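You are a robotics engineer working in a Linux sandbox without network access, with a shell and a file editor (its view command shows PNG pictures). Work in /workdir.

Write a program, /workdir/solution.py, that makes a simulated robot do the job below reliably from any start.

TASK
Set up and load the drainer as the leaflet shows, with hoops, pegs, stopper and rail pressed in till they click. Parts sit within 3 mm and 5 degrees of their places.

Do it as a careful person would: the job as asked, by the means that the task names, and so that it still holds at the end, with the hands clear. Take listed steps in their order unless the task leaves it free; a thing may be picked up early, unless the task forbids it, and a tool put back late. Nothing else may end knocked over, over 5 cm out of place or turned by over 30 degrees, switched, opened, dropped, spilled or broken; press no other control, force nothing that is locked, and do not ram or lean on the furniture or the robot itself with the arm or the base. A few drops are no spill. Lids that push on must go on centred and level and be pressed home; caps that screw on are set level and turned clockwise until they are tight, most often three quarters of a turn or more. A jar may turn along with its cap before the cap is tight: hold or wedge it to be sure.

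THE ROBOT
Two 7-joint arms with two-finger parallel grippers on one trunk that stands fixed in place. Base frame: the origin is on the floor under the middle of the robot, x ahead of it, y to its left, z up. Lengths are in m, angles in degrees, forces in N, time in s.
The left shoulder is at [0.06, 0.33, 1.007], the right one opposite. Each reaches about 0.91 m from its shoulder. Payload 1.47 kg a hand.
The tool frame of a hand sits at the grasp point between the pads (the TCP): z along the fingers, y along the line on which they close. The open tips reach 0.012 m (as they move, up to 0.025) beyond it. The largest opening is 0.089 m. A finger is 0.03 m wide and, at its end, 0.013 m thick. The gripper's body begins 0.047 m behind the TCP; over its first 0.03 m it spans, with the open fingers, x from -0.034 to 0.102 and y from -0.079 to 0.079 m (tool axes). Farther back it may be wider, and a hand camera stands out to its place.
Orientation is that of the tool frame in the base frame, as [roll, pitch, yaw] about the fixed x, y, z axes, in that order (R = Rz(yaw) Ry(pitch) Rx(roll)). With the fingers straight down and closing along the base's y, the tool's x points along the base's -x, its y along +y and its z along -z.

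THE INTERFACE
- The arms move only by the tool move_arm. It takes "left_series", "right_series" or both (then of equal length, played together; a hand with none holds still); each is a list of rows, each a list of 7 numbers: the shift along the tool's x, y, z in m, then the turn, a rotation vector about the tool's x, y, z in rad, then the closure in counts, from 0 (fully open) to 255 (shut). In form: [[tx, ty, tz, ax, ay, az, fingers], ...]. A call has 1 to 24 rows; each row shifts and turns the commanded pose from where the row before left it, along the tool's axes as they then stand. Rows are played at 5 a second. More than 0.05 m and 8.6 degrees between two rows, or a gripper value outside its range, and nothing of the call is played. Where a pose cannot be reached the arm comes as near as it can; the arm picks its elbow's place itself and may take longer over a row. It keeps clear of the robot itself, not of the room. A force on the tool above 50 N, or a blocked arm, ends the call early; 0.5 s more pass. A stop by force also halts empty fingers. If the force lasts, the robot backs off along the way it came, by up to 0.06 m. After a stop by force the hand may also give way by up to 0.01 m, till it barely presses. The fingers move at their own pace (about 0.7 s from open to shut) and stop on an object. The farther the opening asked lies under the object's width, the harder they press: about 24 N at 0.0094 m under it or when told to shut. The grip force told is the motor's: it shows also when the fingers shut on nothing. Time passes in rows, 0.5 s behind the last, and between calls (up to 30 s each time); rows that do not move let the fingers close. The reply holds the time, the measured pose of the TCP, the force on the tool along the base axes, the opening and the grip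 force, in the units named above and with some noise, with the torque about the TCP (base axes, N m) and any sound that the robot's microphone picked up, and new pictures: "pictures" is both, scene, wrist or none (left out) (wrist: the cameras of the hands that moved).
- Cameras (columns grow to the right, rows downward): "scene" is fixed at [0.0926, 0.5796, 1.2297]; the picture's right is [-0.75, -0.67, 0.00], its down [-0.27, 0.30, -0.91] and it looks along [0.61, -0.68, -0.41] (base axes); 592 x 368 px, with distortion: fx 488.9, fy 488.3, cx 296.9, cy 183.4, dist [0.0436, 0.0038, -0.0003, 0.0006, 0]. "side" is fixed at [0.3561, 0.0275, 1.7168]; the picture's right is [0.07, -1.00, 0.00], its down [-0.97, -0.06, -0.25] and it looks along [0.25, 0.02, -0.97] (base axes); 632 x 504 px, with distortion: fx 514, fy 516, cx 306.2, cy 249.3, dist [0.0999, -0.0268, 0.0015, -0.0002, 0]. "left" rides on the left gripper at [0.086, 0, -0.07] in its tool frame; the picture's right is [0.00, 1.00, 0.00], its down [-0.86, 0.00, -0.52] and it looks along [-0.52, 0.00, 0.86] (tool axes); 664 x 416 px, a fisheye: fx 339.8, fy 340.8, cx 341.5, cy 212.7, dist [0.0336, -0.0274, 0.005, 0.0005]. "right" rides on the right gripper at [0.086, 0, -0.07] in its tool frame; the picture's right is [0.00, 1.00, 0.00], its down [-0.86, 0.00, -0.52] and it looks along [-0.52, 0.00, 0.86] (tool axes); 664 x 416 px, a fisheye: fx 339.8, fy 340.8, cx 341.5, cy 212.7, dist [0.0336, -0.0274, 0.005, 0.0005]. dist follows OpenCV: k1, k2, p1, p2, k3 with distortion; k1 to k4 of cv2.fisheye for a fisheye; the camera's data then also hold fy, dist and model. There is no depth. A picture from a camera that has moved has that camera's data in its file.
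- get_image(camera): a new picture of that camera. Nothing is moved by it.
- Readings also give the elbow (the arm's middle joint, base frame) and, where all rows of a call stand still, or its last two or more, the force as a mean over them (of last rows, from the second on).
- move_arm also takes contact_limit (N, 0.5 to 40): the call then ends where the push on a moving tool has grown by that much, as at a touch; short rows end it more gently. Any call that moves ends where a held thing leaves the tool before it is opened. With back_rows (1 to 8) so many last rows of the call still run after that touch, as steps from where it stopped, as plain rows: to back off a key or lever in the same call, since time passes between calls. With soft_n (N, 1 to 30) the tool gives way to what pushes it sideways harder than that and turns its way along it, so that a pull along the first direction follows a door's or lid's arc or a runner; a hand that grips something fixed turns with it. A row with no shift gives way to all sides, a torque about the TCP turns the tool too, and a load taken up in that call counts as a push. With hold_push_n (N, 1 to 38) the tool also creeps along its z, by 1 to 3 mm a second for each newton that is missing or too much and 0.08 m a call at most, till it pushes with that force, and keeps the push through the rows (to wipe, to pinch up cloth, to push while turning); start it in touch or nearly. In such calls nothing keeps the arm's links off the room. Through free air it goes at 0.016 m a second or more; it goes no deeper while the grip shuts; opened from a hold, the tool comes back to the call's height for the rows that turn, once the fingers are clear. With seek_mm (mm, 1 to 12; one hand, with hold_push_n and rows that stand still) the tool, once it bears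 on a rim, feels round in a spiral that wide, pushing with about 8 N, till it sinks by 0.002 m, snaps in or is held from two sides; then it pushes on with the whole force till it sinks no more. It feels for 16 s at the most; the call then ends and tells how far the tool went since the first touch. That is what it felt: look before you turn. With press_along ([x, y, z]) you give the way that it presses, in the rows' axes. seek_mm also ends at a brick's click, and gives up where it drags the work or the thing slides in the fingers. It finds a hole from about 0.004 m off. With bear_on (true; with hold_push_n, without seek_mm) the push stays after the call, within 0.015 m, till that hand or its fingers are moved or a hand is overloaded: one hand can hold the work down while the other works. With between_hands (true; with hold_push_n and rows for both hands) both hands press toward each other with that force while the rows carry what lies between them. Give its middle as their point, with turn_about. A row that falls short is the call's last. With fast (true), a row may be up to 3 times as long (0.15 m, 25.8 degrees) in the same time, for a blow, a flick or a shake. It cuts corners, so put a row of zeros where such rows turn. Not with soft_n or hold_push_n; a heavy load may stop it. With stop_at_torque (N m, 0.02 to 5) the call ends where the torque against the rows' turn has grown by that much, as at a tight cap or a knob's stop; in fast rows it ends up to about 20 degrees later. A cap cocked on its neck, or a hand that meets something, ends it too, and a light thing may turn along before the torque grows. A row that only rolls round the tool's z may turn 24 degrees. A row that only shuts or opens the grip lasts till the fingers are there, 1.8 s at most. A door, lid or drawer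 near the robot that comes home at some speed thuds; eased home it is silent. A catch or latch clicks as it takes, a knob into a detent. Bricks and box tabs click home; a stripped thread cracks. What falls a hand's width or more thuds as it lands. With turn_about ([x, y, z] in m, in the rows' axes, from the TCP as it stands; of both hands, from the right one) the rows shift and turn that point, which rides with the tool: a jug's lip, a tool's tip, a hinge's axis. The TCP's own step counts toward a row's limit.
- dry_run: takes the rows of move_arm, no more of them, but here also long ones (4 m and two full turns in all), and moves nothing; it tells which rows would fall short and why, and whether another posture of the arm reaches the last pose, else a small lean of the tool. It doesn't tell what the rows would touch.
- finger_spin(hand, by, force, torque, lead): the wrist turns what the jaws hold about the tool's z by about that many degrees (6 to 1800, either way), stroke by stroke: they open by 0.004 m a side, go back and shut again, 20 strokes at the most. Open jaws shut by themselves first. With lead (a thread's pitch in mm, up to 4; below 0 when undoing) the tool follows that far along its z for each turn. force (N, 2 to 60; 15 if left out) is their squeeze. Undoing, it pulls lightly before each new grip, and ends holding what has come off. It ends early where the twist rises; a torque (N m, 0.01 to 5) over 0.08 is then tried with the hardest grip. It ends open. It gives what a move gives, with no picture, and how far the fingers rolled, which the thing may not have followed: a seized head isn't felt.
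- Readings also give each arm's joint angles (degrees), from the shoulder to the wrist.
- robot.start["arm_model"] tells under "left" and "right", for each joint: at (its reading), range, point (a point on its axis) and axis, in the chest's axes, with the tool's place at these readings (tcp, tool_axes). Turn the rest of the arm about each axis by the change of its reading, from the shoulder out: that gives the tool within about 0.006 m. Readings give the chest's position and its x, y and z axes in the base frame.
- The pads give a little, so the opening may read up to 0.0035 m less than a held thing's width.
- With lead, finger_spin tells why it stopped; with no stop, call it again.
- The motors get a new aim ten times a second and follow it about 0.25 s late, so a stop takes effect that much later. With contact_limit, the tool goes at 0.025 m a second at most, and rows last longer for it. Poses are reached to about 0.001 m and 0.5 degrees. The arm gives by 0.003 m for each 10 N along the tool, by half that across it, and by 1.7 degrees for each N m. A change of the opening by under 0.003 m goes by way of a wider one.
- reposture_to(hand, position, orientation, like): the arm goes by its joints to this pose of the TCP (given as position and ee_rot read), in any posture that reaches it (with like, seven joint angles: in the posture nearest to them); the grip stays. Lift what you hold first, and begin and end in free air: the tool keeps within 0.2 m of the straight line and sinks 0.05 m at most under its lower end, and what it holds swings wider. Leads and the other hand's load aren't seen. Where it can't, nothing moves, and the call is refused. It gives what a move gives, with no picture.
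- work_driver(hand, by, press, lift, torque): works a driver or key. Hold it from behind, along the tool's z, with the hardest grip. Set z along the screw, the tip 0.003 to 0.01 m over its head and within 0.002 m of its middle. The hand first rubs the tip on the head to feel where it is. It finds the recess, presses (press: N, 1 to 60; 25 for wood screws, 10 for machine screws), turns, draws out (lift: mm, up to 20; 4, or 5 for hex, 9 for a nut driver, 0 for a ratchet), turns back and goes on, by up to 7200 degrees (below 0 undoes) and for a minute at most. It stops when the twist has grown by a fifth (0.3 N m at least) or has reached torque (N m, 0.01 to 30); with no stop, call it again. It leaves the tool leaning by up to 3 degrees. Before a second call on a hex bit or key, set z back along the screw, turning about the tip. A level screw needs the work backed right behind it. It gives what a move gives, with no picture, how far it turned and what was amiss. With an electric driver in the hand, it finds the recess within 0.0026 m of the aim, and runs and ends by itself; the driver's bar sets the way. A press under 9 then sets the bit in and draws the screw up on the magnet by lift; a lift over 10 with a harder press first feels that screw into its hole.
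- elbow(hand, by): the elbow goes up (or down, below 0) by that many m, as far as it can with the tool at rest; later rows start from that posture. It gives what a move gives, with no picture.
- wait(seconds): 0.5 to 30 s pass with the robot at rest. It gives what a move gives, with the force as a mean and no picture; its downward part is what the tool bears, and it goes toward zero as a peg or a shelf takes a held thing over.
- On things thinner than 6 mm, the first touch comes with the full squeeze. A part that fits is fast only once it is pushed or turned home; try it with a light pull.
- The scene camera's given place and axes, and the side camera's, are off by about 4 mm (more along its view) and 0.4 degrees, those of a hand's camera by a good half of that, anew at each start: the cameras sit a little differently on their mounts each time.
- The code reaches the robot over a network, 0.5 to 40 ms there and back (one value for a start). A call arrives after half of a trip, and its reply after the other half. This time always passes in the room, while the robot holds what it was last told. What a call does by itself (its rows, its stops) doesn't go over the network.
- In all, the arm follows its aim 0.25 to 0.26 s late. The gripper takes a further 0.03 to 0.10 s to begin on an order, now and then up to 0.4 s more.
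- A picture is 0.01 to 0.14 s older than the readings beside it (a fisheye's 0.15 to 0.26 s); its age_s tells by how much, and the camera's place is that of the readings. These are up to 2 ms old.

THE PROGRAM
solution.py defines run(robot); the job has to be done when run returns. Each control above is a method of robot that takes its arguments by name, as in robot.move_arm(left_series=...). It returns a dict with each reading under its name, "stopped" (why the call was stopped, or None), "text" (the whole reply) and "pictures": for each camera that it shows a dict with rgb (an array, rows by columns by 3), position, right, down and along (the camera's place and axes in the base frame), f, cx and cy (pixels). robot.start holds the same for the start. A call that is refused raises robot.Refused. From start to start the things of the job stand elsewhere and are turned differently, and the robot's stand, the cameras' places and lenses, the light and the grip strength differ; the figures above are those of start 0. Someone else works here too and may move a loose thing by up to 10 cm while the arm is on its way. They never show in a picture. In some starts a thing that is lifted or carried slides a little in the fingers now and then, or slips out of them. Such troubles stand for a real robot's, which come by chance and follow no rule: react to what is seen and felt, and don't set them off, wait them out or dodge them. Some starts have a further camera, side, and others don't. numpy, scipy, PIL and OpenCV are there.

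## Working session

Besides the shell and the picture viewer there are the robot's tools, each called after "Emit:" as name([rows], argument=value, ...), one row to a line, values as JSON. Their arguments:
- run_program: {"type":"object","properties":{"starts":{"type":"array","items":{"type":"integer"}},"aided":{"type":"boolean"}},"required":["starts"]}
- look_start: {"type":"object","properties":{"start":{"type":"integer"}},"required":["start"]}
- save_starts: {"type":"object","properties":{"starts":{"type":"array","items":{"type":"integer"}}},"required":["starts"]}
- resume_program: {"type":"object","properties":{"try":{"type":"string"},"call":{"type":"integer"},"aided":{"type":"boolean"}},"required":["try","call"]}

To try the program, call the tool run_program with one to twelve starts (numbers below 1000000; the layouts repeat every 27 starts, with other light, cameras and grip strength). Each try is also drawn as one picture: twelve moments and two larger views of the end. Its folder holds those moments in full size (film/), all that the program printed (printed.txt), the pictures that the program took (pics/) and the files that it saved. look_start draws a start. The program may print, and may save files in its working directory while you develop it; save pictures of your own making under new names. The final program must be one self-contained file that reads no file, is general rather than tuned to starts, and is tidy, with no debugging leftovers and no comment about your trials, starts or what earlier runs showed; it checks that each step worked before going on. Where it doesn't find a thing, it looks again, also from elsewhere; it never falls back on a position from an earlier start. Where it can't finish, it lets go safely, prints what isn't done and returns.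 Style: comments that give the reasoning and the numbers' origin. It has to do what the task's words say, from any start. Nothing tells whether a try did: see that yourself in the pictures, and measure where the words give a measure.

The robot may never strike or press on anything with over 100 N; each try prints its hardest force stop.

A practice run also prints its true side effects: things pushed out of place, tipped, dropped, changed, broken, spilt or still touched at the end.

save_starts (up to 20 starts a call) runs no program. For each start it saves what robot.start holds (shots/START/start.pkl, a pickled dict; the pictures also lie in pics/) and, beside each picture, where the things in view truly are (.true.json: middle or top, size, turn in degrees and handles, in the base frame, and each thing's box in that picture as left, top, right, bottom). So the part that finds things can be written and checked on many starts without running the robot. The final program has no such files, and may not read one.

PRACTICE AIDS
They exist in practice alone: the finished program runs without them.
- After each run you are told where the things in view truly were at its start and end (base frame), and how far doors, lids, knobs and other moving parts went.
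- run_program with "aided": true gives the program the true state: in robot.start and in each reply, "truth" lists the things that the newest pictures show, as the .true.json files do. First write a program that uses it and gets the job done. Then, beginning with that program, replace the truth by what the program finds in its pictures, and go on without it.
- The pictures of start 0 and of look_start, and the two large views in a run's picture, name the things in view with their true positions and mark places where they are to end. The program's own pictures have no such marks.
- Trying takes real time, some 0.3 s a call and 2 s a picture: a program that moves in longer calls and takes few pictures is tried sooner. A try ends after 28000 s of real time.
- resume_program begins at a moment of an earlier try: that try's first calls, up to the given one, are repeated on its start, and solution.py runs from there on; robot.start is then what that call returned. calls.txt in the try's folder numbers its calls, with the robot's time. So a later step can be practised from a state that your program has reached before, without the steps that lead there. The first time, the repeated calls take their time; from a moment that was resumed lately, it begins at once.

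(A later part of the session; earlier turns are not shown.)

```bash
cd /workdir; ls runs/031_start5 | head -80; cat runs/031_start5/log.txt | cut -c1-200 | sed -n 1,170p
```

```text
calls.txt
film.png
log.txt
look004.pkl
look006.pkl
look010.pkl
look012.pkl
look016.pkl
look018.pkl
look022.pkl
look024.pkl
look027.pkl
look036.pkl
look044.pkl
look054.pkl
look057.pkl
look067.pkl
look077.pkl
look080.pkl
look089.pkl
look098.pkl
look105.pkl
look113.pkl
look121.pkl
look130.pkl
look143.pkl
look153.pkl
look161.pkl
look166.pkl
look171.pkl
look181.pkl
look190.pkl
look193.pkl
look195.pkl
look198.pkl
look201.pkl
look211.pkl
look222.pkl
look234.pkl
look241.pkl
look246.pkl
printed.txt
solution.py
start.pkl
state024.pkl
state054.pkl
state077.pkl
state095.pkl
state103.pkl
state110.pkl
state119.pkl
state127.pkl
state149.pkl
state159.pkl
state186.pkl
state198.pkl
state217.pkl
state241.pkl
  #1 t3 l n9  p[ 411.3  347.  1054.2] e[-0.2  1.   0.6] F[0 0 0] w88.6  
  #2 t4 l reposture_to n0  p[ 503.9  145.5 1050.4]  F[0 0 0] w88.6  
  #3 t7 l n8  p[596.  107.6 962.2] e[0.6 0.1 0.2] F[ 0  0 -1] w88.6  
  #4 t7 l n1  p[595.9 107.7 962.3] e[0.5 0.2 0.3] F[0 0 0] w88.6  
  #5 t11 l n16  p[706.8  64.7 950.5] e[-0.6  0.4 -1.2] F[-1  0  0] w88.6  
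  #6 t12 l n1  p[706.6  64.6 950.7] e[-0.8  0.3 -1. ] F[0 0 0] w88.6  
  #7 t17 l n15  p[ 420.8  419.7 1051.2] e[ 0.8 -0.3  1.2] F[0 1 0] w88.6  
  #8 t20 l reposture_to n0  p[ 537.   277.4 1050.1]  F[1 0 1] w88.6  
  #9 t23 l n10  p[730.4 254.5 947. ] e[ 0.  -1.3 -1.8] F[ 0 -1  1] w88.6  
  #10 t23 l n1  p[730.1 254.7 946.9] e[-0.3 -1.1 -1.9] F[0 0 0] w88.6  
  #11 t27 l n13  p[599.2 319.1 968.7] e[ 1.8  1.4 -0.8] F[ 0 -1  0] w88.6  
  #12 t27 l n1  p[599.3 319.3 968.9] e[ 1.9  1.6 -0.6] F[0 1 0] w88.6  
  #13 t30 r n7  p[ 420.5 -420.8 1050.4] e[ 0.5 -0.8  0.4] F[-1  0  0] w88.8  
  #14 t32 r reposture_to n0  p[ 502.6 -144.4 1049.4]  F[0 0 0] w88.8  
  #15 t34 r n8  p[ 595.8 -106.2  963.7] e[ 0.  -0.1  0. ] F[0 0 0] w88.8  
  #16 t34 r n1  p[ 595.8 -106.2  963.8] e[ 0.  -0.1  0.1] F[ 0 -1  0] w88.8  
  #17 t38 r n16  p[708.9 -64.1 952.7] e[-0.5  0.9  0.4] F[0 0 0] w88.8  
  #18 t39 r n1  p[708.9 -64.2 952.7] e[-0.5  0.8  0.4] F[0 0 0] w88.8  
  #19 t43 r n15  p[ 417.9 -419.5 1048.8] e[-2.1  0.5 -1.2] F[ 1  0 -1] w88.8  
  #20 t46 r reposture_to n0  p[ 537.9 -278.7 1050.4]  F[0 1 0] w88.8  
  #21 t48 r n10  p[ 731.1 -258.6  950.1] e[ 0.1 -0.7  0.6] F[ 0 -1  0] w88.8  
  #22 t49 r n1  p[ 730.9 -258.7  949.9] e[-0.1 -0.8  0.4] F[0 0 0] w88.8  
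  #23 t52 r n13  p[ 596.3 -318.8  969.4] e[ 0.4  0.5 -0.5] F[0 0 1] w88.8  
  #24 t53 r n1  p[ 596.5 -318.7  969.3] e[ 0.6  0.6 -0.6] F[0 0 0] w88.8  
      fit base w12 match 0.82 n[80, 107, 174, 187, 142, 31, 180, 183, 172, 80] moved [ 0.1 -0.6  3.9] 0.1deg err[ 0.1 -0.1  0.7] tilt 0.0/0
      fit base w5 match 0.82 n[80, 107, 174, 187, 142, 31, 180, 183, 172, 80] moved [ 0. -0.  0.] 0.0deg err[ 0.1 -0.1  0.8] tilt 0.0/0
   admit saucer [0.46 0.41 0.   0.   0.  ] [716.5 140.7 814.3] err[ 0.5 -0.3  1.3] tilt 89.5/89 [716.1 205.3 813.8] err[ 0.1 -0.7  0.8] tilt 89.4/89
   admit glass [0.64 0.63 0.   0.   0.  ] [570.7 135.2 788.2] err[-0.3  0.2  0.2] tilt 1.0/180 [570.9 225.2 788.8] err[-0.1  0.2  0.8] tilt 0.2/180
   admit rail [0.59 0.   0.   0.   0.  ] [ 710.6 -240.4  812. ] err[-0.4 -0.4  0. ] tilt 0.1/0
   admit hoop [0.71 0.71 0.7  0.   0.  ] [561.  -35.1 791.1] err[ 0.  -0.1  0.1] tilt 0.4/0 [561.1  55.3 791. ] err[0.1 0.3 0. ] tilt 0.6/0 [561.1  10.  791. ] err[ 0.1  0.  -0. ] tilt 0.7/0
   admit cup [0.64 0.   0.   0.   0.  ] [ 622.  -302.7  795.5] err[-1.  -0.7 -0.5] tilt 0.2/0
   admit peg [0.68 0.64 0.   0.   0.  ] [ 561.2 -130.3  780.4] err[ 0.2 -0.3 -0.6] tilt 0.2/0 [560.5 -85.6 780.4] err[-0.5 -0.6 -0.6] tilt 0.7/0
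   admit divider [0.71] [ 543.7 -328.2  756.4] err[-0.3 -0.2  0.4] tilt 87.2/87
   admit stopper [0.55 0.  ] [ 773.  -294.4  763.7] err[-0.  -0.4 -0.3] tilt 0.3/0
== step 0 rail call 24 t53
   fetch rail right cost 0.0 w5+12 z[ 0.17  0.   -0.98] x[ 0.98 -0.    0.17]
  #25 t86 r n14  p[ 705.4 -240.1  941.1] e[ 1.4  0.4 -0.2] F[1 0 0] w88.8  
  #26 t88 r n2  p[ 705.3 -240.2  941.1] e[ 1.3  0.3 -0.2] F[-1  0 -1] w17.0  
  #27 t88 r n1  p[ 705.3 -240.2  941.1] e[ 1.3  0.3 -0.2] F[-1  0  0] w17.0  
      fit rail match 0.84 tint 0.00 n[61] moved [ 0.3  0.1 -0.1] 0.1deg err[-0.1 -0.3 -0.1] tilt 0.1/0 cpu 0.3
  #28 t92 r n10 c3.0 p[ 703.6 -240.6  896.7] e[-0.6 -0.2  0.6] F[ 0 -1  1] w17.0  
  #29 t93 r n5 c3.0 p[ 708.1 -239.8  876.2] e[0.2 0.6 0.8] F[0 0 0] w17.0  
  #30 t94 r n1 c3.0 p[ 708.2 -239.8  872.6] e[-0.4  0.6  1.1] F[1 0 0] w17.0  
  #31 t95 r n1 c3.0 p[ 708.3 -239.9  872.5] e[-0.3  0.5  1. ] F[1 0 0] w17.0  
  #32 t96 r n2  p[ 708.4 -240.2  871.6] e[-0.2  0.2  0.1] F[ 0 -1  0] w4.6  
  #33 t97 r n3  p[ 708.7 -240.4  883.6] e[ 0.1 -0.   0.1] F[ 0  1 -1] w4.6  
  #34 t99 r n8  p[ 713.5 -172.2  907.5] e[-0.3 -0.1 -0.9] F[ 0  0 -1] w4.6  
  #35 t103 l n13  p[670.2  -7.6 942.3] e[-0.8  0.4 -0.6] F[1 0 0] w88.6  
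   watch 2 [-0.05  0.28  0.1 ] cpu 0.9
  #36 t104 l n1  p[670.1  -7.5 942.4] e[-0.9  0.5 -0.5] F[0 0 0] w88.6  
      fit rail match 0.68 tint 0.43 n[47, 73] moved [-0.3 -0.  -0.4] 0.2deg err[-0.4  0.  -0.9] tilt 0.2/0 cpu 2.4
      fit base match 0.81 tint 0.68 n[187, 110] moved [ 0.1 -0.1  0.2] 0.1deg err[ 0.2 -0.2  0.9] tilt 0.0/0 cpu 0.4
  #37 t108 r n3 c3.0 p[ 713.7 -171.9  897.3] e[-0.1  0.2 -0.5] F[ 0  0 -2] w4.6  
  #38 t109 r n1 c3.0 p[ 713.6 -172.1  896. ] e[-0.2  0.   0.2] F[ 0  0 -1] w4.6  
  #39 t113 r n19 c2.5 p[ 714.  -172.3  880.3]  F[-1  0 -1] w4.6 TOUCH16 
   lower True left -0.5
  #40 t115 r n12 c13 p[ 715.9 -172.6  880. ]  F[1 1 2] w4.6 TOUCH7 
  #41 t117 r n12 c18 p[ 715.4 -171.8  878.8]  F[0 0 1] w4.6 TOUCH9 
   press False
  #42 t118 r n3  p[ 715.9 -172.7  908. ] e[ 0.5 -0.9  0.8] F[0 0 0] w4.6  
  #43 t119 r n1  p[ 714.1 -172.5  908. ] e[ 0.7 -0.3  0.8] F[ 0 -1 -1] w4.6  
  #44 t120 l n1  p[670.1  -7.5 942.4] e[-0.9  0.5 -0.5] F[0 0 0] w88.6  
      fit rail match 0.69 tint 0.42 n[45, 74] moved [-1.9 -0.   1.3] 2.5deg err[-0.3 -0.  -0.7] tilt 2.3/3 cpu 2.3
      fit base match 0.82 tint 0.70 n[198, 110] moved [ 0.1 -0.5  0.2] 0.0deg err[ 0.2 -0.6  1. ] tilt 0.0/0 cpu 0.4
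  #45 t124 r n3 c3.0 p[ 713.4 -172.4  896.5] e[ 0.3 -0.3  0.1] F[ 0  0 -1] w4.6  
  #46 t124 r n1 c3.0 p[ 713.9 -172.1  894.3] e[ 0.8  0.  -0.1] F[ 0 -1  0] w4.6  
  #47 t125 r n1 c3.0 p[ 714.  -172.1  894.6] e[0.9 0.  0.2] F[-1  1 -1] w4.6  
  #48 t126 r n1 c3.0 p[ 713.  -170.9  895.5] e[-0.1  1.2  1.1] F[0 0 0] w4.6  
  #49 t127 r n1 c3.0 p[ 713.3 -172.   894.7] e[0.2 0.1 0.3] F[ 0  0 -1] w4.6  
  #50 t130 r n19 c2.5 p[ 713.1 -172.2  878.5]  F[ 0  0 -1] w4.6 TOUCH16 
   lower True left -0.9
  #51 t132 r n12 c13 p[ 713.4 -171.9  877.1]  F[0 0 1] w4.6 TOUCH6 heard: snap
   press True
  #52 t133 r n2  p[ 713.2 -171.9  876.8] e[-0.2  0.  -0.3] F[1 0 0] w10.6  
  #53 t135 r n5  p[ 707.  -173.4  945.5] e[-0.7 -1.5 -0.7] F[0 0 0] w10.6  
  #54 t136 l n1  p[670.1  -7.5 942.4] e[-0.9  0.5 -0.5] F[-1  1  0] w88.6  
      fit base match 0.82 tint 0.69 n[185, 105] moved [ 0.2 -0.1  0.1] 0.0deg err[ 0.3 -0.2  0.8] tilt 0.0/0 cpu 0.7
      fit rail match 0.73 tint 0.00 n[60, 69] moved [ 0.1  0.4 -1.5] 0.2deg err[ 0.   0.3 -0.8] tilt 0.0/0 cpu 0.2
>> rail: in place, 1.6 mm and 0.2 degrees off
== step 1 cup call 54 t136
   fetch cup right cost 0.7 w57+12 z[ 0.01 -0.18 -0.98] x[ 0.08 -0.98  0.18]
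  #55 t142 r n16  p[ 621.9 -296.4  908.5] e[ 0.2  0.3 -0.5] F[0 1 0] w10.6  
  #56 t143 r n2  p[ 621.9 -296.3  908.7] e[ 0.2  0.4 -0.3] F[ 0 -1 -1] w69.0  
  #57 t144 r n1  p[ 621.9 -296.4  908.7] e[ 0.2  0.3 -0.3] F[-1  0 -1] w69.0  
      fit cup match 0.80 tint 0.40 n[71] moved [-0.4  0.   0. ] 0.4deg err[-1.4 -0.7 -0.4] tilt 0.6/0 cpu 0.3
  #58 t147 r n10 c3.0 p[ 621.4 -297.6  863.5] e[-0.1 -1.4 -0.5] F[0 0 0] w69.0  
  #59 t148 r n5 c3.0 p[ 621.  -301.2  843.5] e[-0.7 -1.2  0.1] F[0 0 0] w69.0  
  #60 t149 r n1 c3.0 p[ 622.1 -300.8  839.6] e[ 0.4 -0.1  0.2] F[ 0 -1  0] w69.0  
  #61 t150 r n2  p[ 622.  -300.8  839.8] e[ 0.3 -0.1  0.4] F[0 0 0] w57.0  
  #62 t151 r n3  p[ 621.8 -301.   850.9] e[ 0.1 -0.3 -0.5] F[ 0 -1  0] w57.0  
  #63 t156 l n20  p[ 418.3  419.9 1049.5] e[-1.7 -0.1 -0.5] F[ 0  0 -1] w88.6  
  #64 t162 r n24  p[ 714.6 -138.   942.4] e[0.1 0.6 1. ] F[ 0 -2  0] w57.0  
  #65 t163 r n1  p[ 713.6 -136.9  911.4] e[-0.9  1.7 -0.2] F[ 1  0 -1] w57.0  
  #66 t169 l n20  p[669.2  26.  968.3] e[-2.5 -1.2 -1.7] F[0 1 1] w88.6  
   watch 2 [-0.05  0.28  0.11] cpu 1.3
  #67 t170 l n1  p[669.1  26.4 968.2] e[-2.6 -0.8 -1.8] F[0 1 0] w88.6  
      fit cup match 0.60 tint 0.47 n[112, 27] moved [-1.2 -0.  -0.3] 0.8deg err[-1.  -0.9  0.3] tilt 0.9/1 cpu 2.5
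      fit base match 0.80 tint 0.60 n[172, 109] moved [-0.  -0.6  0.2] 0.1deg err[ 0.1 -0.7  1. ] tilt 0.0/0 cpu 0.3
  #68 t175 r n3 c3.0 p[ 713.6 -148.1  906.1] e[-1.5  0.  -0.8] F[ 0  0 -1] w57.0  
  #69 t176 r n3 c3.0 p[ 713.8 -147.6  894.6] e[-1.3  0.5 -0.3] F[1 0 0] w57.0  
  #70 t176 r n1 c3.0 p[ 713.6 -150.5  893. ] e[-1.5  0.1 -0.9] F[ 0  1 -1] w57.0  
  #71 t177 r n1 c3.0 p[ 714.8 -150.   891.9] e[-0.3  0.6  0. ] F[ 1  0 -1] w57.0  
  #72 t178 r n1 c3.0 p[ 714.9 -151.6  891.7] e[-0.2 -1.  -0.2] F[ 0  0 -1] w57.0  
  #73 t179 r n1 c3.0 p[ 714.6 -150.6  892.4] e[-0.5  0.   0.5] F[ 0  1 -1] w57.0  
  #74 t183 r n21 c2 p[ 714.5 -150.7  876.2]  F[0 1 0] w57.0 TOUCH18 
   lower True left 0.3
  #75 t184 r n2  p[ 714.5 -150.8  876.2] e[ 0.  -0.1  0. ] F[ 0 -1  0] w64.6  
  #76 t185 r n5  p[ 709.4 -151.   945.1] e[-0.4 -0.1 -0.6] F[0 0 0] w64.6  
  #77 t186 l n1  p[669.1  26.3 968.2] e[-2.6 -0.9 -1.8] F[ 0 -1 -1] w88.6  
      fit base match 0.85 tint 0.58 n[146, 96] moved [ 0.3  0.6 -0.3] 0.0deg err[0.4 0.5 0.5] tilt 0.0/0 cpu 0.7
      fit cup match 0.82 tint 0.53 n[72, 36] moved [-0.4 -0.4 -1.1] 1.8deg err[-0.4  0.  -0.3] tilt 1.7/2 cpu 0.3
>> cup: in place, 1.2 mm and 1.8 degrees off
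== step 2 divider call 77 t186
   plan divider 7.7 cpu 6
   plan divider None cpu 5
   plan divider None cpu 6
   plan divider 5.1 cpu 5
   plan divider None cpu 6
   plan divider None cpu 4
   plan divider None cpu 7
   plan divider None cpu 8
   plan divider 3.8 cpu 4
   plan divider None cpu 6
   plan divider None cpu 5
   plan divider None cpu 4
   plan divider None cpu 4
   plan divider None cpu 5
   plan divider None cpu 5
   plan divider None cpu 8
   plan divider None cpu 9
   plan divider 9.8 cpu 8
   plan divider None cpu 4
   plan divider None cpu 4
   plan divider None cpu 4
   plan divider None cpu 5
   plan divider None cpu 8
   plan divider 4.1 cpu 9
   plan divider 4.3 cpu 8
   plan divider 3.3 cpu 6
   plan divider 4.8 cpu 9
   plan divider 4.3 cpu 5
   plan divider None cpu 6
   plan divider 8.9 cpu 10
   fetch divider right cost 8.9 w27+12 z[-0.03  0.03 -1.  ] x[ 0.82 -0.57 -0.04]
  #78 t219 r n12  p[ 587.6 -360.2  849.5] e[ 0.1 -0.9 -1.1] F[1 0 0] w64.6  
  #79 t220 r n2  p[ 587.6 -360.1  850.6] e[ 0.1 -0.8  0. ] F[0 0 0] w39.3  
  #80 t221 r n1  p[ 587.6 -360.1  850.6] e[ 0.1 -0.8  0. ] F[ 0  1 -1] w39.3  
      fit divider match 0.79 tint 0.63 n[24] moved [ 0.3 -0.5 -0.1] 0.5deg err[-0.  -0.8  0.3] tilt 86.7/87 cpu 0.3
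  #81 t224 r n9 c3.0 p[ 588.  -360.7  806.9] e[ 0.5 -1.1  0.9] F[0 0 1] w39.3  
  #82 t226 r n5 c3.0 p[ 587.5 -360.1  785. ] e[ 0.5 -1.   0. ] F[0 0 0] w39.3  
  #83 t226 r n1 c3.0 p[ 587.8 -359.4  781.5] e[ 0.9 -0.3  0.5] F[0 0 0] w39.3  
  #84 t227 r n1 c3.0 p[ 587.  -359.5  781.4] e[ 0.1 -0.4  0.4] F[0 0 0] w39.3  
  #85 t228 r n2  p[ 587.  -359.5  781.7] e[ 0.1 -0.4  0.7] F[1 1 1] w28.0  
  #86 t229 r n3  p[ 586.4 -359.7  792.6] e[-0.5 -0.6 -0.4] F[ 0 -1  1] w28.0  
  #87 t234 r n20  p[ 630.  -361.7  807. ] e[ 0.5 -0.4  0.9] F[ 0  0 -1] w28.0  
  #88 t240 l n16  p[ 538.1 -197.2  882.2] e[-4.3 -0.6 -2.2] F[0 0 0] w88.6  
   watch 2 [-0.13  0.21  0.17] cpu 1.6
  #89 t240 l n1  p[ 538.2 -197.   882.1] e[-4.2 -0.4 -2.3] F[0 1 1] w88.6  
      fit divider match 0.67 tint 0.67 n[23, 21] moved [0.3 0.5 0.2] 0.4deg err[-0.3  0.6  0.8] tilt 87.3/87 cpu 1.3
  #90 t243 r n3 c3.0 p[ 630.1 -361.6  795.1] e[0.9 0.1 0.8] F[1 0 0] w28.0  
  #91 t244 r n1 c3.0 p[ 628.9 -362.   794.8] e[-0.3 -0.3  0.5] F[-1  1  0] w28.0  
  #92 t244 r n2 c3.0 p[ 629.6 -362.4  787.6] e[ 0.4 -0.7  0.3] F[ 1 -1  0] w28.0  
  #93 t246 r n11 c2.5 p[ 629.6 -362.4  781.6]  F[0 0 2] w28.0 TOUCH5 
  #94 t247 r n2  p[ 629.7 -362.3  781.6] e[0.1 0.1 0. ] F[0 0 0] w35.2  
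  #95 t249 r n5  p[ 629.4 -362.3  851.6] e[-0.   0.6  0. ] F[ 0  0 -1] w35.2  
== step 2 divider call 95 t249
   fetch divider right cost 5.2 w27+12 z[ 0.07  0.11 -0.99] x[-0.5  -0.86 -0.13]
  #96 t254 r n5  p[ 626.1 -366.4  850.5] e[-1.2 -0.  -0.6] F[-1  0 -1] w35.2  
  #97 t255 r n2  p[ 626.1 -366.3  850.6] e[-1.2  0.1 -0.5] F[0 0 0] w39.1  
  #98 t256 r n1  p[ 626.1 -366.3  850.6] e[-1.2  0.1 -0.5] F[ 0  0 -1] w39.1  
```

View /workdir/start0/pics/000_scene.png

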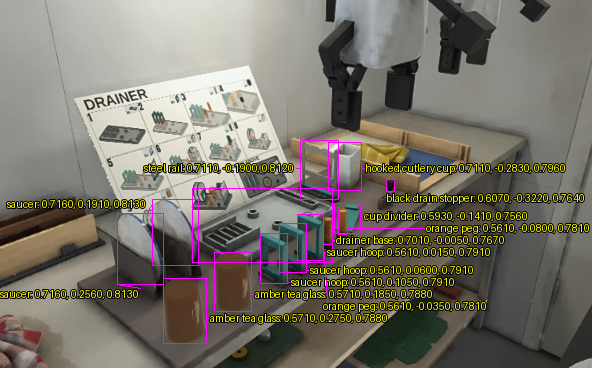

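```bash
cd /workdir; cat runs/031_start5/log.txt | cut -c1-200 | grep -v "plan divider" | sed -n 141,330p
```

```text
      fit divider match 0.83 tint 0.62 n[23] moved [-0.3 -0.1 -0.3] 1.1deg err[0.1 0.6 1.1] tilt 86.6/87 cpu 0.2
  #99 t259 r n9 c3.0 p[ 625.5 -365.1  806.1] e[-0.9  0.4 -0.3] F[ 0  0 -1] w39.1  
  #100 t260 r n5 c3.0 p[ 628.2 -362.9  785.5] e[ 0.5  0.5 -0.1] F[0 1 0] w39.1  
  #101 t261 r n1 c3.0 p[ 627.8 -363.1  781.5] e[-0.2 -0.1 -0.1] F[ 0 -1  0] w39.1  
  #102 t262 r n2  p[ 627.9 -363.2  781.9] e[-0.1 -0.2  0.3] F[0 0 1] w28.1  
  #103 t263 r n3  p[ 628.3 -363.7  794.6] e[ 0.3 -0.7  1. ] F[0 0 1] w28.1  
>> divider: there is no way to carry the divider
== step 2 divider call 103 t263
>> divider: there is no way to carry the divider
  #104 t269 r n5  p[ 627.3 -362.   806.3] e[-1.2  0.9  0.3] F[0 1 0] w28.1  
   watch 2 [-0.13  0.21  0.17] cpu 0.5
  #105 t270 l n1  p[ 538.3 -196.9  882.1] e[-4.1 -0.3 -2.3] F[ 0 -1 -1] w88.6  
      fit divider match 0.68 tint 0.67 n[22, 21] moved [ 0.1  0.2 -0.3] 0.4deg err[-0.3  0.5  0.9] tilt 87.2/87 cpu 1.3
  #106 t272 r n3 c3.0 p[ 628.2 -363.   794.3] e[-0.3 -0.  -0.4] F[0 0 0] w28.1  
  #107 t273 r n2 c3.0 p[ 628.1 -362.5  787.1] e[-0.4  0.5 -0.6] F[ 0  0 -1] w28.1  
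  #108 t275 r n11 c2.5 p[ 629.3 -363.1  781.8]  F[-1  0  0] w28.1 TOUCH7 
  #109 t276 r n2  p[ 628.4 -363.4  781.7] e[-0.9 -0.3 -0.1] F[ 0 -1  0] w35.2  
  #110 t278 r n5  p[ 626.  -365.8  852.2] e[-1.   0.2  0.7] F[ 0  0 -1] w35.2  
== step 2 divider call 110 t278
   fetch divider right cost 5.2 w27+12 z[ 0.06  0.11 -0.99] x[-0.5  -0.86 -0.13]
  #111 t282 r n5  p[ 627.6 -366.3  850.5] e[-0.2 -0.5 -0.4] F[-1  0  0] w35.2  
  #112 t283 r n2  p[ 627.6 -366.3  850.5] e[-0.2 -0.5 -0.4] F[0 0 0] w39.2  
  #113 t284 r n1  p[ 627.6 -366.3  850.5] e[-0.2 -0.5 -0.4] F[1 0 0] w39.2  
      fit divider match 0.82 tint 0.62 n[23] moved [-0.5 -0.2 -0.3] 0.8deg err[0.2 0.1 0.8] tilt 86.5/87 cpu 0.2
  #114 t286 r n9 c3.0 p[ 626.2 -365.5  806.4] e[-1.2 -0.2  0.1] F[0 0 1] w39.2  
  #115 t288 r n5 c3.0 p[ 628.3 -364.   784.7] e[-0.3 -0.7 -0.8] F[0 0 0] w39.2  
  #116 t288 r n1 c3.0 p[ 627.9 -363.4  782.4] e[-0.9 -0.5  0.9] F[ 0 -1 -1] w39.2  
  #117 t289 r n1 c3.0 p[ 628.8 -363.4  781.7] e[ 0.  -0.5  0.2] F[0 0 0] w39.2  
  #118 t290 r n2  p[ 628.6 -363.3  781. ] e[-0.2 -0.4 -0.5] F[0 0 0] w28.0  
  #119 t292 r n3  p[ 629.1 -362.3  792.3] e[ 0.3  0.6 -1.2] F[ 0 -1  0] w28.0  
>> divider: there is no way to carry the divider
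== step 2 divider call 119 t292
>> divider: there is no way to carry the divider
  #120 t295 r n5  p[ 628.  -361.7  805.2] e[-0.5  1.2 -0.8] F[0 0 0] w28.0  
   watch 2 [-0.13  0.21  0.17] cpu 0.5
  #121 t296 l n1  p[ 538.3 -196.9  882.1] e[-4.1 -0.3 -2.3] F[1 0 0] w88.6  
      fit divider match 0.70 tint 0.69 n[22, 21] moved [0.6 1.1 0.7] 0.3deg err[0.1 0.7 0.9] tilt 86.5/87 cpu 0.7
  #122 t298 r n3 c3.0 p[ 627.3 -363.7  792.4] e[-0.5  0.4 -0.6] F[ 1  0 -1] w28.0  
  #123 t299 r n1 c3.0 p[ 627.5 -364.1  792.2] e[-0.3  0.  -0.8] F[-1  1  0] w28.0  
  #124 t300 r n2 c3.0 p[ 628.5 -363.7  785.6] e[ 0.7  0.4 -0.4] F[ 0  0 -1] w28.0  
  #125 t302 r n11 c2.5 p[ 627.6 -363.8  780.8]  F[-2  0  1] w28.0 TOUCH5 
  #126 t303 r n2  p[ 628.7 -363.5  780.5] e[ 1.1  0.3 -0.3] F[0 0 0] w35.5  
  #127 t304 r n5  p[ 627.7 -365.6  849.6] e[ 0.4  0.6 -0.7] F[ 0  0 -1] w35.5  
== step 2 divider call 127 t304
   fetch divider right cost 5.0 w27+12 z[ 0.06  0.11 -0.99] x[-0.49 -0.86 -0.13]
  #128 t308 r n5  p[ 627.1 -365.5  851.4] e[ 0.4 -0.2 -0.2] F[0 0 0] w35.5  
  #129 t309 r n2  p[ 627.2 -365.5  851.5] e[ 0.5 -0.2 -0.1] F[ 1  0 -1] w39.1  
  #130 t310 r n1  p[ 627.2 -365.5  851.4] e[ 0.5 -0.2 -0.2] F[0 0 0] w39.1  
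      fit divider match 0.81 tint 0.62 n[23] moved [-0.6 -1.  -0.5] 0.8deg err[-1.  -0.3  1.3] tilt 86.6/87 cpu 0.2
  #131 t313 r n9 c3.0 p[ 625.9 -366.5  807.1] e[ 0.1 -1.   0.3] F[1 0 0] w39.1  
  #132 t314 r n5 c3.0 p[ 627.6 -363.8  785.9] e[ 0.5 -0.3 -0. ] F[-1  0  0] w39.1  
  #133 t315 r n1 c3.0 p[ 627.9 -363.8  781.5] e[ 0.6 -0.7 -0.4] F[0 0 0] w39.1  
  #134 t316 r n1 c3.0 p[ 627.4 -363.1  782.2] e[0.1 0.  0.3] F[0 0 1] w39.1  
  #135 t316 r n1 c3.0 p[ 627.  -363.7  782.2] e[-0.3 -0.6  0.3] F[1 0 0] w39.1  
  #136 t318 r n2  p[ 627.1 -363.7  782.3] e[-0.2 -0.6  0.4] F[0 0 1] w28.0  
  #137 t319 r n3  p[ 626.6 -363.4  795.2] e[-0.7 -0.3  1.3] F[0 0 0] w28.0  
  #138 t324 l n19  p[ 417.2  420.4 1048.6] e[-2.8  0.4 -1.4] F[0 0 0] w88.6  
  #139 t327 l reposture_to n0  p[ 419.6  420.4 1050.2]  F[1 0 1] w88.6  
  #140 t333 r n24  p[ 664.7 -236.5 1015.3] e[-0.9  0.4  0.1] F[-1  1 -1] w28.0  
  #141 t337 r n13  p[ 693.5 -144.3  994.9] e[-0.7 -0.2 -1. ] F[-1  1  0] w28.0  
  #142 t342 l n17  p[ 711.7   32.6 1025.5] e[-1.7 -0.7 -0.1] F[ 1 -1  0] w88.6  
   watch 2 [0.05 0.28 0.11] cpu 1.1
  #143 t343 l n1  p[ 711.6   32.9 1025.5] e[-1.8 -0.4 -0.1] F[1 0 0] w88.6  
      fit divider match 0.73 tint 0.35 n[22, 19] moved [ 1.4 -0.  -1.1] 0.1deg err[ 0.4 -0.5  0. ] tilt 0.1/0 cpu 1.5
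      fit base match 0.90 tint 0.48 n[8, 146] moved [ 0.2  1.  -0. ] 0.0deg err[0.3 0.9 0.7] tilt 0.0/0 cpu 0.3
      fit cup match 0.78 tint 0.62 n[11, 35] moved [ 0.4 -0.2 -0.1] 0.6deg err[ 0.  -0.2 -0.5] tilt 2.2/2 cpu 0.5
  #144 t347 r n3 c3.0 p[ 691.8 -144.3  983. ] e[-1.3 -0.2 -0.8] F[0 0 0] w28.0  
  #145 t347 r n1 c3.0 p[ 693.  -144.1  982.1] e[-0.1 -0.   0.3] F[0 0 0] w28.0  
  #146 t353 r n24 c2 p[ 693.2 -143.7  935.9] e[0.1 0.4 0.6] F[-1  1  0] w28.0  heard: pop
   suspects [('rail', array([ 716., -172.,  821.]))]
  #147 t355 r n11 c2 p[ 693.2 -143.2  901.9] e[0.1 0.9 2.1] F[0 0 0] w28.0  
   lower True left 5.1
  #148 t358 r n10  p[ 694.3 -143.1  997.1] e[1.2 1.  2.3] F[ 0  0 -1] w28.0  
  #149 t359 r n1  p[ 694.4 -143.9  996.3] e[0.9 0.5 1.5] F[ 0 -1  0] w28.0  
>> divider: the divider has unclicked a part
== step 0 rail call 149 t359
  #150 t365 r n24  p[ 628.8 -298.7 1028.8] e[1.8 0.3 1.2] F[ 0 -1  0] w28.0  
  #151 t368 r n15  p[ 609.3 -345.4  809.6] e[ 1.5 -2.   2. ] F[ 0  0 -1] w28.0  
  #152 t373 l n13  p[ 542.1 -184.4  868.2] e[2.2 0.8 0.2] F[1 1 0] w88.6  
   watch 2 [-0.14  0.24  0.1 ] cpu 1.1
  #153 t374 l n1  p[ 542.  -184.5  868.1] e[2.1 0.7 0.1] F[ 0  0 -1] w88.6  
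      fit divider match 0.73 tint 0.66 n[22, 19] moved [ 0.3  0.2 -0. ] 0.0deg err[ 0.3  0.1 -0.1] tilt 87.0/87 cpu 1.3
  #154 t377 r n3 c3.0 p[ 608.3 -342.2  797.1] e[0.8 1.3 1.4] F[ 1  1 -1] w28.0  
  #155 t377 r n1 c3.0 p[ 607.6 -343.9  796.1] e[ 0.1 -0.4  0.4] F[-1 -1  0] w28.0  
  #156 t378 r n2 c3.0 p[ 608.6 -343.   789. ] e[1.1 0.5 0.3] F[1 0 0] w28.0  
  #157 t380 r n11 c2.5 p[ 606.8 -343.2  782.5]  F[ 0 -1  1] w28.0 TOUCH7 
  #158 t381 r n2  p[ 606.7 -343.2  782.5] e[-0.1  0.   0. ] F[ 0  0 -1] w35.2  
  #159 t383 r n5  p[ 605.2 -344.6  851.4] e[ 1.1  0.1 -0.9] F[ 0 -1  0] w35.2  
== step 0 rail call 159 t383
  #160 t393 l n21  p[ 652.1 -109.   895.9] e[2.6 1.8 0.7] F[ 0  0 -1] w88.6  
  #161 t394 l n1  p[ 652.  -109.2  895.8] e[2.5 1.6 0.6] F[ 0 -1  1] w88.6  
  #162 t405 r n24  p[ 419.6 -419.4 1050. ] e[-0.4  0.6 -0. ] F[0 0 0] w35.2  
  #163 t406 r n1  p[ 419.8 -419.3 1050. ] e[-0.2  0.7 -0. ] F[0 0 0] w35.2  
  #164 t411 l n24  p[ 606.7 -149.3  881.8] e[ 2.1  0.7 -0.2] F[0 0 0] w88.6  
  #165 t412 l n1  p[ 607.1 -149.7  862.9] e[2.5 0.3 0.9] F[0 0 0] w88.6  
  #166 t412 l n1  p[ 607.  -149.6  862.3] e[2.4 0.4 0.3] F[ 0  1 -1] w88.6  
      fit rail match 0.60 tint 0.08 n[20, 34] moved [-0.5  9.4  0.2] 10.1deg err[-0.5  2.3 -0.1] tilt 10.0/7 cpu 1.5
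      fit cup match 0.77 tint 0.54 n[82, 21] moved [ 0.2 -2.7  2.2] 3.4deg err[ 0.5 -0.2  0.2] tilt 9.4/10 cpu 0.5
      fit cup match 0.77 tint 0.54 n[82, 21] moved [-0.  0.  0.] 0.0deg err[ 0.5 -0.2  0.2] tilt 9.4/10 cpu 0.5
   fetch cup right cost 0.2 w57+12 z[ 0.18 -0.16 -0.97] x[0.98 0.03 0.18]
  #167 t425 l n24  p[ 444.4  352.2 1028.1] e[2.  0.6 0.6] F[ 0  0 -1] w88.6  
  #168 t426 l n5  p[ 422.6  419.4 1048.2] e[ 2.6 -0.6 -1.8] F[-1  0  0] w88.6  
  #169 t430 r n15  p[ 710.2 -133.   941.8] e[ 1.1 -1.   0. ] F[1 1 0] w35.2  
  #170 t431 r n2  p[ 710.2 -133.1  941.5] e[ 1.1 -1.1 -0.3] F[0 1 1] w69.0  
  #171 t432 r n1  p[ 710.2 -133.2  941.5] e[ 1.1 -1.2 -0.3] F[ 0 -1  0] w69.0  
      fit cup match 0.83 tint 0.30 n[73] moved [-0.6  0.5 -0.1] 0.6deg err[-0.   0.4  0.1] tilt 8.8/10 cpu 0.3
  #172 t435 r n9 c3.0 p[ 709.6 -132.4  896.3] e[ 0.8 -0.3 -0.5] F[0 0 0] w69.0  
  #173 t436 r n5 c3.0 p[ 713.9 -135.3  876.1] e[ 1.4 -0.  -0.3] F[0 0 1] w69.0  
  #174 t437 r n1 c3.0 p[ 714.2 -136.6  871.9] e[ 1.  -0.7 -0.6] F[0 0 0] w69.0  
  #175 t438 r n1 c3.0 p[ 714.3 -136.7  872.2] e[ 1.1 -0.8 -0.3] F[0 0 0] w69.0  
  #176 t438 r n1 c3.0 p[ 713.9 -135.5  872.2] e[ 0.7  0.4 -0.3] F[ 0  1 -1] w69.0  
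  #177 t440 r n2  p[ 713.9 -135.4  872.5] e[0.7 0.5 0. ] F[0 2 0] w57.2  
  #178 t441 r n3  p[ 712.6 -135.3  884.8] e[-0.6  0.6  0.3] F[-1  2 -2] w57.2  
  #179 t446 r n17  p[ 573.4 -215.6  864.3] e[-1.1 -0.  -1.2] F[ 0 -1 -1] w57.2  
  #180 t451 l n18  p[642.9 -56.2 919.2] e[ 0.2  0.9 -0.4] F[ 0 -1  1] w88.6  
   watch 2 [0.14 0.25 0.11] cpu 1.6
  #181 t452 l n1  p[642.8 -56.3 919.2] e[ 0.1  0.8 -0.4] F[-1  0 -1] w88.6  
      fit cup match 0.56 tint 0.53 n[112, 30] moved [-0.5 -0.   0.4] 0.1deg err[-0.6  0.3 -0.1] tilt 0.2/1 cpu 2.4
  #182 t456 r n3 c3.0 p[ 575.  -215.3  853.1] e[0.1 0.3 0. ] F[ 0 -1 -1] w57.2  
  #183 t456 r n2 c3.0 p[ 576.  -215.   846.2] e[1.1 0.6 0.1] F[ 0  1 -1] w57.2  
  #184 t458 r n11 c2.5 p[ 575.1 -215.   839.9]  F[ 0  0 -1] w57.2 TOUCH7 
  #185 t460 r n2  p[ 575.1 -214.9  839.9] e[0.  0.1 0. ] F[0 0 0] w64.2  
  #186 t461 r n5  p[ 569.7 -215.4  910.5] e[-1.1 -0.4  1. ] F[0 0 0] w64.2  
== step 0 rail call 186 t461
   fetch rail right cost 0.0 w5+12 z[ 0.15 -0.17 -0.97] x[0.99 0.04 0.15]
  #187 t466 l n18  p[ 421.7  421.5 1048.3] e[ 1.7  1.5 -1.7] F[0 0 0] w88.6  
  #188 t468 r n9  p[ 711.2 -150.6  948.5] e[ 0.5 -2.3 -0.6] F[-1  0  0] w64.2  
  #189 t470 r n2  p[ 711.2 -150.7  948.7] e[ 0.5 -2.4 -0.4] F[0 0 0] w17.1  
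  #190 t470 r n1  p[ 711.2 -150.6  948.7] e[ 0.5 -2.3 -0.4] F[0 0 0] w17.1  
      NOFIT rail match 0.16 tint 0.61 n[55] moved [0. 0. 0.] 0.0deg err[ -0.5 -45.7  44.9] tilt 10.0/92 cpu 0.9
  #191 t473 r n2  p[ 711.2 -150.7  948.7] e[ 0.5 -2.4 -0.4] F[ 0  0 -1] w88.7  
  #192 t477 r n5  p[ 711.7 -152.6  948.7] e[ 0.5 -1.9  0. ] F[0 0 0] w88.7  
  #193 t478 r n1  p[ 711.7 -152.7  948.7] e[ 0.5 -2.   0. ] F[0 0 0] w88.7  
  #194 t485 r n17  p[644.4 -94.3 877.3] e[-0.1 -0.1 -0.4] F[1 0 0] w88.7  
  #195 t486 r n1  p[644.6 -94.3 877.4] e[ 0.1 -0.1 -0.3] F[0 1 0] w88.7  
  #196 t495 r n24  p[ 664.9 -193.5  900.6] e[ 0.1 -0.4  0.5] F[ 0 -1  0] w88.7  
  #197 t496 r n5  p[ 666.8 -206.7  904.2] e[-0.7 -0.2  1. ] F[0 0 0] w88.7  
  #198 t497 r n1  p[ 666.9 -206.7  904.1] e[-0.6 -0.2  0.9] F[0 0 0] w88.7  
   admit rail [0.56 0.56 0.46 0.   0.  ] [ 716.1 -117.1  776.6] err[ 0.1 -0.1  0.6] tilt 91.8/92
>> rail: the rail was not where it had been
== step 0 rail call 198 t497
   fetch rail left cost 7.0 w6+12 z[-0.01 -0.53 -0.85] x[ 0.01  0.85 -0.53]
  #199 t532 l n21  p[670.1 -73.3 860.2] e[-1.1  1.3  0.1] F[ 0 -1  0] w88.6  
  #200 t533 l n2  p[670.1 -73.2 859.9] e[-1.1  1.4 -0.2] F[0 0 0] w18.1  
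  #201 t534 l n1  p[670.1 -73.2 859.9] e[-1.1  1.4 -0.2] F[0 0 0] w18.1  
      fit rail match 0.79 tint 0.53 n[98] moved [0.2 0.8 0.3] 0.3deg err[0.3 0.6 0.8] tilt 91.6/92 cpu 0.7
  #202 t537 l n9 c3.0 p[670.7 -73.7 815.5] e[-0.5  0.4  0.1] F[ 0 -1 -1] w18.1  
  #203 t539 l n5 c3.0 p[670.7 -84.7 797.9] e[-0.4  0.4  0.3] F[ 1  1 -1] w18.1  
  #204 t540 l n1 c3.0 p[670.7 -87.4 793.6] e[-0.4 -0.2 -0.6] F[1 0 1] w18.1  
  #205 t541 l n2  p[670.7 -87.4 793.4] e[-0.4 -0.2 -0.8] F[1 0 0] w7.2  
  #206 t542 l n3  p[670.6 -85.9 805.4] e[-0.5  1.3 -0.8] F[ 0  0 -2] w7.0  
  #207 t546 r n17  p[ 418.8 -417.3 1051.9] e[-1.2  2.7  1.9] F[0 0 0] w88.7  
  #208 t552 l n24  p[611.4 171.9 929.2] e[-0.3 -0.5 -1.2] F[ 0  0 -2] w7.0  
  #209 t554 l n8  p[597.5 231.  864.9] e[-1.2  1.2 -1.1] F[ 0  0 -2] w7.0  
  #210 t559 r n18  p[607.5  87.8 929.3] e[ 1.7 -0.  -1.6] F[1 0 0] w88.7  
   watch 2 [ 0.03 -0.19  0.14] cpu 1.1
  #211 t560 l n1  p[597.5 230.8 864.8] e[-1.2  1.  -1.2] F[ 0  0 -1] w7.0  
      fit rail match 0.70 tint 0.34 n[95, 63] moved [-0.4  0.   0.8] 0.1deg err[0.1 0.3 1.2] tilt 0.2/0 cpu 2.2
  #212 t563 l n3 c3.0 p[599.9 230.1 852.7] e[ 0.8  0.3 -0.6] F[ 1  0 -1] w7.0  
  #213 t564 l n1 c3.0 p[598.9 230.1 853.7] e[-0.2  0.3  0.4] F[-1  0 -2] w7.0  
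  #214 t565 l n2 c3.0 p[599.5 229.5 847.1] e[ 0.4 -0.3  0.8] F[0 0 0] w7.0  
  #215 t567 l n11 c2.5 p[599.2 230.5 840.2]  F[1 0 0] w7.0 TOUCH6 
  #216 t568 l n2  p[599.2 230.4 840.3] e[ 0.  -0.1  0.1] F[0 0 0] w13.0  
  #217 t569 l n5  p[576.8 229.7 897.1] e[-0.7 -0.8 -0.7] F[0 0 0] w13.0  
== step 0 rail call 217 t569
   fetch rail right cost 0.9 w5+12 z[ 0.    0.5  -0.87] x[-0.    0.87  0.5 ]
  #218 t573 l n10  p[ 420.8  418.7 1051.6] e[ 0.8 -1.3  1.6] F[ 0 -1  0] w13.0  
  #219 t579 l reposture_to n0  p[ 420.1  420.  1050.2]  F[-1  0  1] w13.0  
  #220 t584 r n22  p[619.2 166.8 935.6] e[ 2.6  0.4 -1.9] F[0 0 0] w88.7  
  #221 t586 r n2  p[619.2 166.7 935.6] e[ 2.6  0.3 -1.9] F[1 0 0] w16.6  
  #222 t586 r n1  p[619.2 166.7 935.6] e[ 2.6  0.3 -1.9] F[1 0 0] w16.6  
      fit rail match 0.72 tint 0.00 n[59] moved [-0.  -0.7  0. ] 0.5deg err[-0.2 -0.7  0.7] tilt 0.2/0 cpu 0.6
  #223 t590 r n10 c3.0 p[619.5 164.9 890.8] e[ 2.5 -0.5 -1.7] F[0 0 0] w16.6  
  #224 t591 r n5 c3.0 p[618.7 175.8 871.9] e[ 1.7 -0.1 -2.4] F[ 1  0 -1] w16.6  
  #225 t592 r n1 c3.0 p[617.8 177.8 869.8] e[ 0.8 -0.1 -1. ] F[1 1 1] w16.6  
  #226 t593 r n1 c3.0 p[617.9 177.7 870. ] e[ 0.9 -0.2 -0.8] F[ 0  1 -1] w16.6  
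  #227 t594 r n1 c3.0 p[617.1 177.5 870.2] e[ 0.1 -0.4 -0.6] F[0 0 0] w16.6  
  #228 t594 r n1 c3.0 p[617.2 177.4 870.1] e[ 0.2 -0.5 -0.7] F[-1  0  0] w16.6  
  #229 t595 r n2  p[617.3 177.6 870.9] e[ 0.3 -0.3  0.1] F[0 1 0] w4.7  
  #230 t596 r n3  p[617.9 177.9 882.8] e[ 0.9  0.  -0. ] F[ 0  0 -1] w4.7  
  #231 t602 r n24  p[ 709.5 -172.1 1033.2] e[-0.1  0.   0.4] F[ 0  0 -2] w4.7  
  #232 t604 r n5  p[ 710.9 -171.9  907.8] e[1.3 0.2 0.9] F[ 0  0 -1] w4.7  
  #233 t609 l n19  p[673.8  -7.1 944.3] e[ 1.6  0.9 -0.4] F[0 0 0] w13.0  
   watch 2 [-0.05  0.28  0.1 ] cpu 1.2
  #234 t610 l n1  p[673.7  -7.  944.5] e[ 1.5  1.  -0.2] F[1 0 0] w13.0  
      fit rail match 0.78 tint 0.44 n[32, 64] moved [ 1.  -0.  -1.3] 0.0deg err[ 0.2 -0.1 -0.8] tilt 0.1/0 cpu 2.0
      fit base match 0.76 tint 0.62 n[158, 110] moved [-0.   0.2 -0.1] 0.0deg err[0.1 0.1 0.6] tilt 0.0/0 cpu 0.6
  #235 t614 r n2 c3.0 p[ 708.4 -171.9  896.8] e[-0.2  0.2 -0.3] F[ 0  0 -1] w4.7  
  #236 t614 r n1 c3.0 p[ 708.4 -172.3  895.6] e[-0.2 -0.2  0.5] F[ 0  0 -1] w4.7  
  #237 t618 r n19 c2.5 p[ 708.1 -172.4  880.2]  F[1 1 0] w4.7 TOUCH16 
```

```bash
cd /workdir; grep -n -B12 -A3 "pop" runs/031_start10/log.txt | cut -c1-170 | grep -v "plan " | head -90
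```

```text
80-  #56 t158 r n24  p[712.    9.5 957.5] e[-0.9 -2.1  1. ] F[ 1  0 -1] w57.2  
81-  #57 t159 r n2  p[712.6   9.7 911.5] e[-0.3 -1.9  0.1] F[0 0 0] w57.2  
82-  #58 t164 l n19  p[671.8 176.9 969.5] e[-0.8 -0.6  0.9] F[ 1 -1  0] w88.8  
83-   watch 2 [-0.05  0.28  0.11] cpu 1.1
84-  #59 t165 l n1  p[671.7 177.1 969.6] e[-0.9 -0.4  1. ] F[0 0 0] w88.8  
85-      fit cup match 0.63 tint 0.64 n[96, 27] moved [ 0.7 -0.  -0.9] 0.6deg err[-0.7 -0.2 -0.7] tilt 0.8/1 cpu 2.2
86-      fit base match 0.79 tint 0.48 n[152, 102] moved [-0.4 -0.  -0.3] 0.0deg err[-0.5  0.   0.6] tilt 0.0/0 cpu 0.6
87-  #60 t170 r n3 c3.0 p[712.4   0.9 907.8] e[-0.3 -1.2  0.5] F[0 0 0] w57.2  
88-  #61 t171 r n3 c3.0 p[712.5   1.1 895.7] e[-0.2 -1.   0.4] F[0 0 0] w57.2  
89-  #62 t172 r n1 c3.0 p[712.2  -1.7 894.2] e[-0.5 -1.3 -0.1] F[0 1 0] w57.2  
90-  #63 t172 r n1 c3.0 p[713.2  -1.6 893.1] e[ 0.5 -1.2  0.8] F[ 0  0 -1] w57.2  
91-  #64 t173 r n1 c3.0 p[713.   -0.5 893.3] e[ 0.3 -0.1  1. ] F[ 0  0 -1] w57.2  
92:  #65 t178 r n21 c2 p[712.4   0.1 875.7]  F[0 0 0] w57.2 TOUCH19 heard: pop
93-   suspects [('rail', array([716., -22., 821.]))]
94-   lower True left -0.6
95-  #66 t179 r n4  p[712.2   0.4 912.4] e[-0.2  0.3  0.7] F[ 0  0 -1] w57.2  
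--
192-   watch 2 [-0.05  0.29  0.04] cpu 0.9
193-  #134 t333 l n1  p[671.4 181.6 970.3] e[-2.1  4.3 -0.3] F[0 0 0] w88.8  
194-      fit divider match 0.82 tint 0.38 n[21, 18] moved [ 0.5 -0.  -0.1] 0.3deg err[-0.3 -0.7  0.1] tilt 0.2/0 cpu 0.5
195-      fit base match 0.85 tint 0.39 n[16, 92] moved [ 0.   1.3 -0.1] 0.1deg err[-0.1  1.4  0.8] tilt 0.0/0 cpu 0.3
196-      fit cup match 0.77 tint 0.66 n[15, 36] moved [-0.1 -0.2 -0.1] 0.3deg err[-0.1  0.1 -0.4] tilt 1.9/2 cpu 0.5
197-  #135 t335 r n3 c3.0 p[694.7   5.4 983.6] e[ 0.7 -0.8  0.8] F[0 0 0] w27.6  
198-  #136 t336 r n1 c3.0 p[693.1   6.4 981.1] e[-0.9  0.2  0.3] F[0 1 0] w27.6  
199-  #137 t337 r n1 c3.0 p[694.1   5.9 981. ] e[ 0.1 -0.3  0.2] F[ 1  0 -2] w27.6  
200-  #138 t338 r n1 c3.0 p[694.2   7.1 981.1] e[0.2 0.9 0.3] F[0 0 1] w27.6  
201-  #139 t338 r n1 c3.0 p[693.7   5.8 980.9] e[-0.3 -0.4  0.1] F[-1  0  0] w27.6  
202-  #140 t339 r n1 c3.0 p[693.9   5.4 980.4] e[-0.1 -0.8 -0.4] F[ 0  0 -1] w27.6  
203-  #141 t340 r n1 c3.0 p[694.2   6.6 980.3] e[ 0.2  0.4 -0.5] F[0 0 0] w27.6  
204:  #142 t343 r n24 c2 p[693.9   7.3 969.9]  F[0 0 0] w27.6 TOUCH14 heard: pop
205-   suspects [('rail', array([716., -22., 821.]))]
206-   lower False left 74.2
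207-  #143 t344 r n3  p[695.1   6.8 996.7] e[ 1.2 -0.5  0.8] F[0 0 0] w27.6  
--
316-  #221 t545 r reposture_to n0  p[ 525.5 -213.2 1050.1]  F[0 0 0] w11.9  
317-  #222 t548 r n10  p[ 711.3 -167.   956.3] e[-1.7 -0.3 -0.1] F[ 0  1 -1] w11.9  
318-   watch 2 [ 0.05 -0.28  0.11] cpu 1.8
319-  #223 t548 l n1  p[713.   11.5 912.7] e[ 0.1 -0.1  1.3] F[0 0 0] w56.9  
320-      fit cup match 0.64 tint 0.28 n[101, 25] moved [ 0.1 -0.   0.1] 0.1deg err[-0.9 -0.5  0.4] tilt 0.2/1 cpu 2.6
321-      fit base match 0.84 tint 0.85 n[148, 57] moved [ 0.3 -0.3  0.1] 0.1deg err[ 0.2 -0.2  1. ] tilt 0.0/0 cpu 0.4
322-  #224 t553 l n3 c3.0 p[712.8   2.2 905.8] e[ 0.1  0.1 -0.4] F[ 0 -1  0] w56.9  
323-  #225 t554 l n3 c3.0 p[712.3   2.9 893.5] e[-0.4  0.8 -0.7] F[ 1  0 -1] w56.9  
324-  #226 t555 l n1 c3.0 p[712.5   0.4 893.1] e[-0.2  0.8 -0.1] F[ 0  0 -1] w56.9  
325-  #227 t556 l n1 c3.0 p[712.3  -0.2 890.3] e[-0.4  0.2 -0.9] F[ 0  0 -1] w56.9  
326-  #228 t557 l n1 c3.0 p[712.5   0.  890.5] e[-0.2  0.4 -0.7] F[ 0 -1 -1] w56.9  
327-  #229 t557 l n1 c3.0 p[713.1  -0.2 891.7] e[0.4 0.2 0.5] F[ 0  1 -1] w56.9  
328:  #230 t562 l n21 c2 p[713.5  -0.6 875.6]  F[0 0 1] w56.9 TOUCH20 heard: pop
329-   suspects [('rail', array([716., -22., 821.]))]
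330-   lower True left 0.4
331-  #231 t563 l n4  p[711.9  -2.  912.7] e[-1.6 -1.4 -0. ] F[-1  0 -1] w56.9  
```

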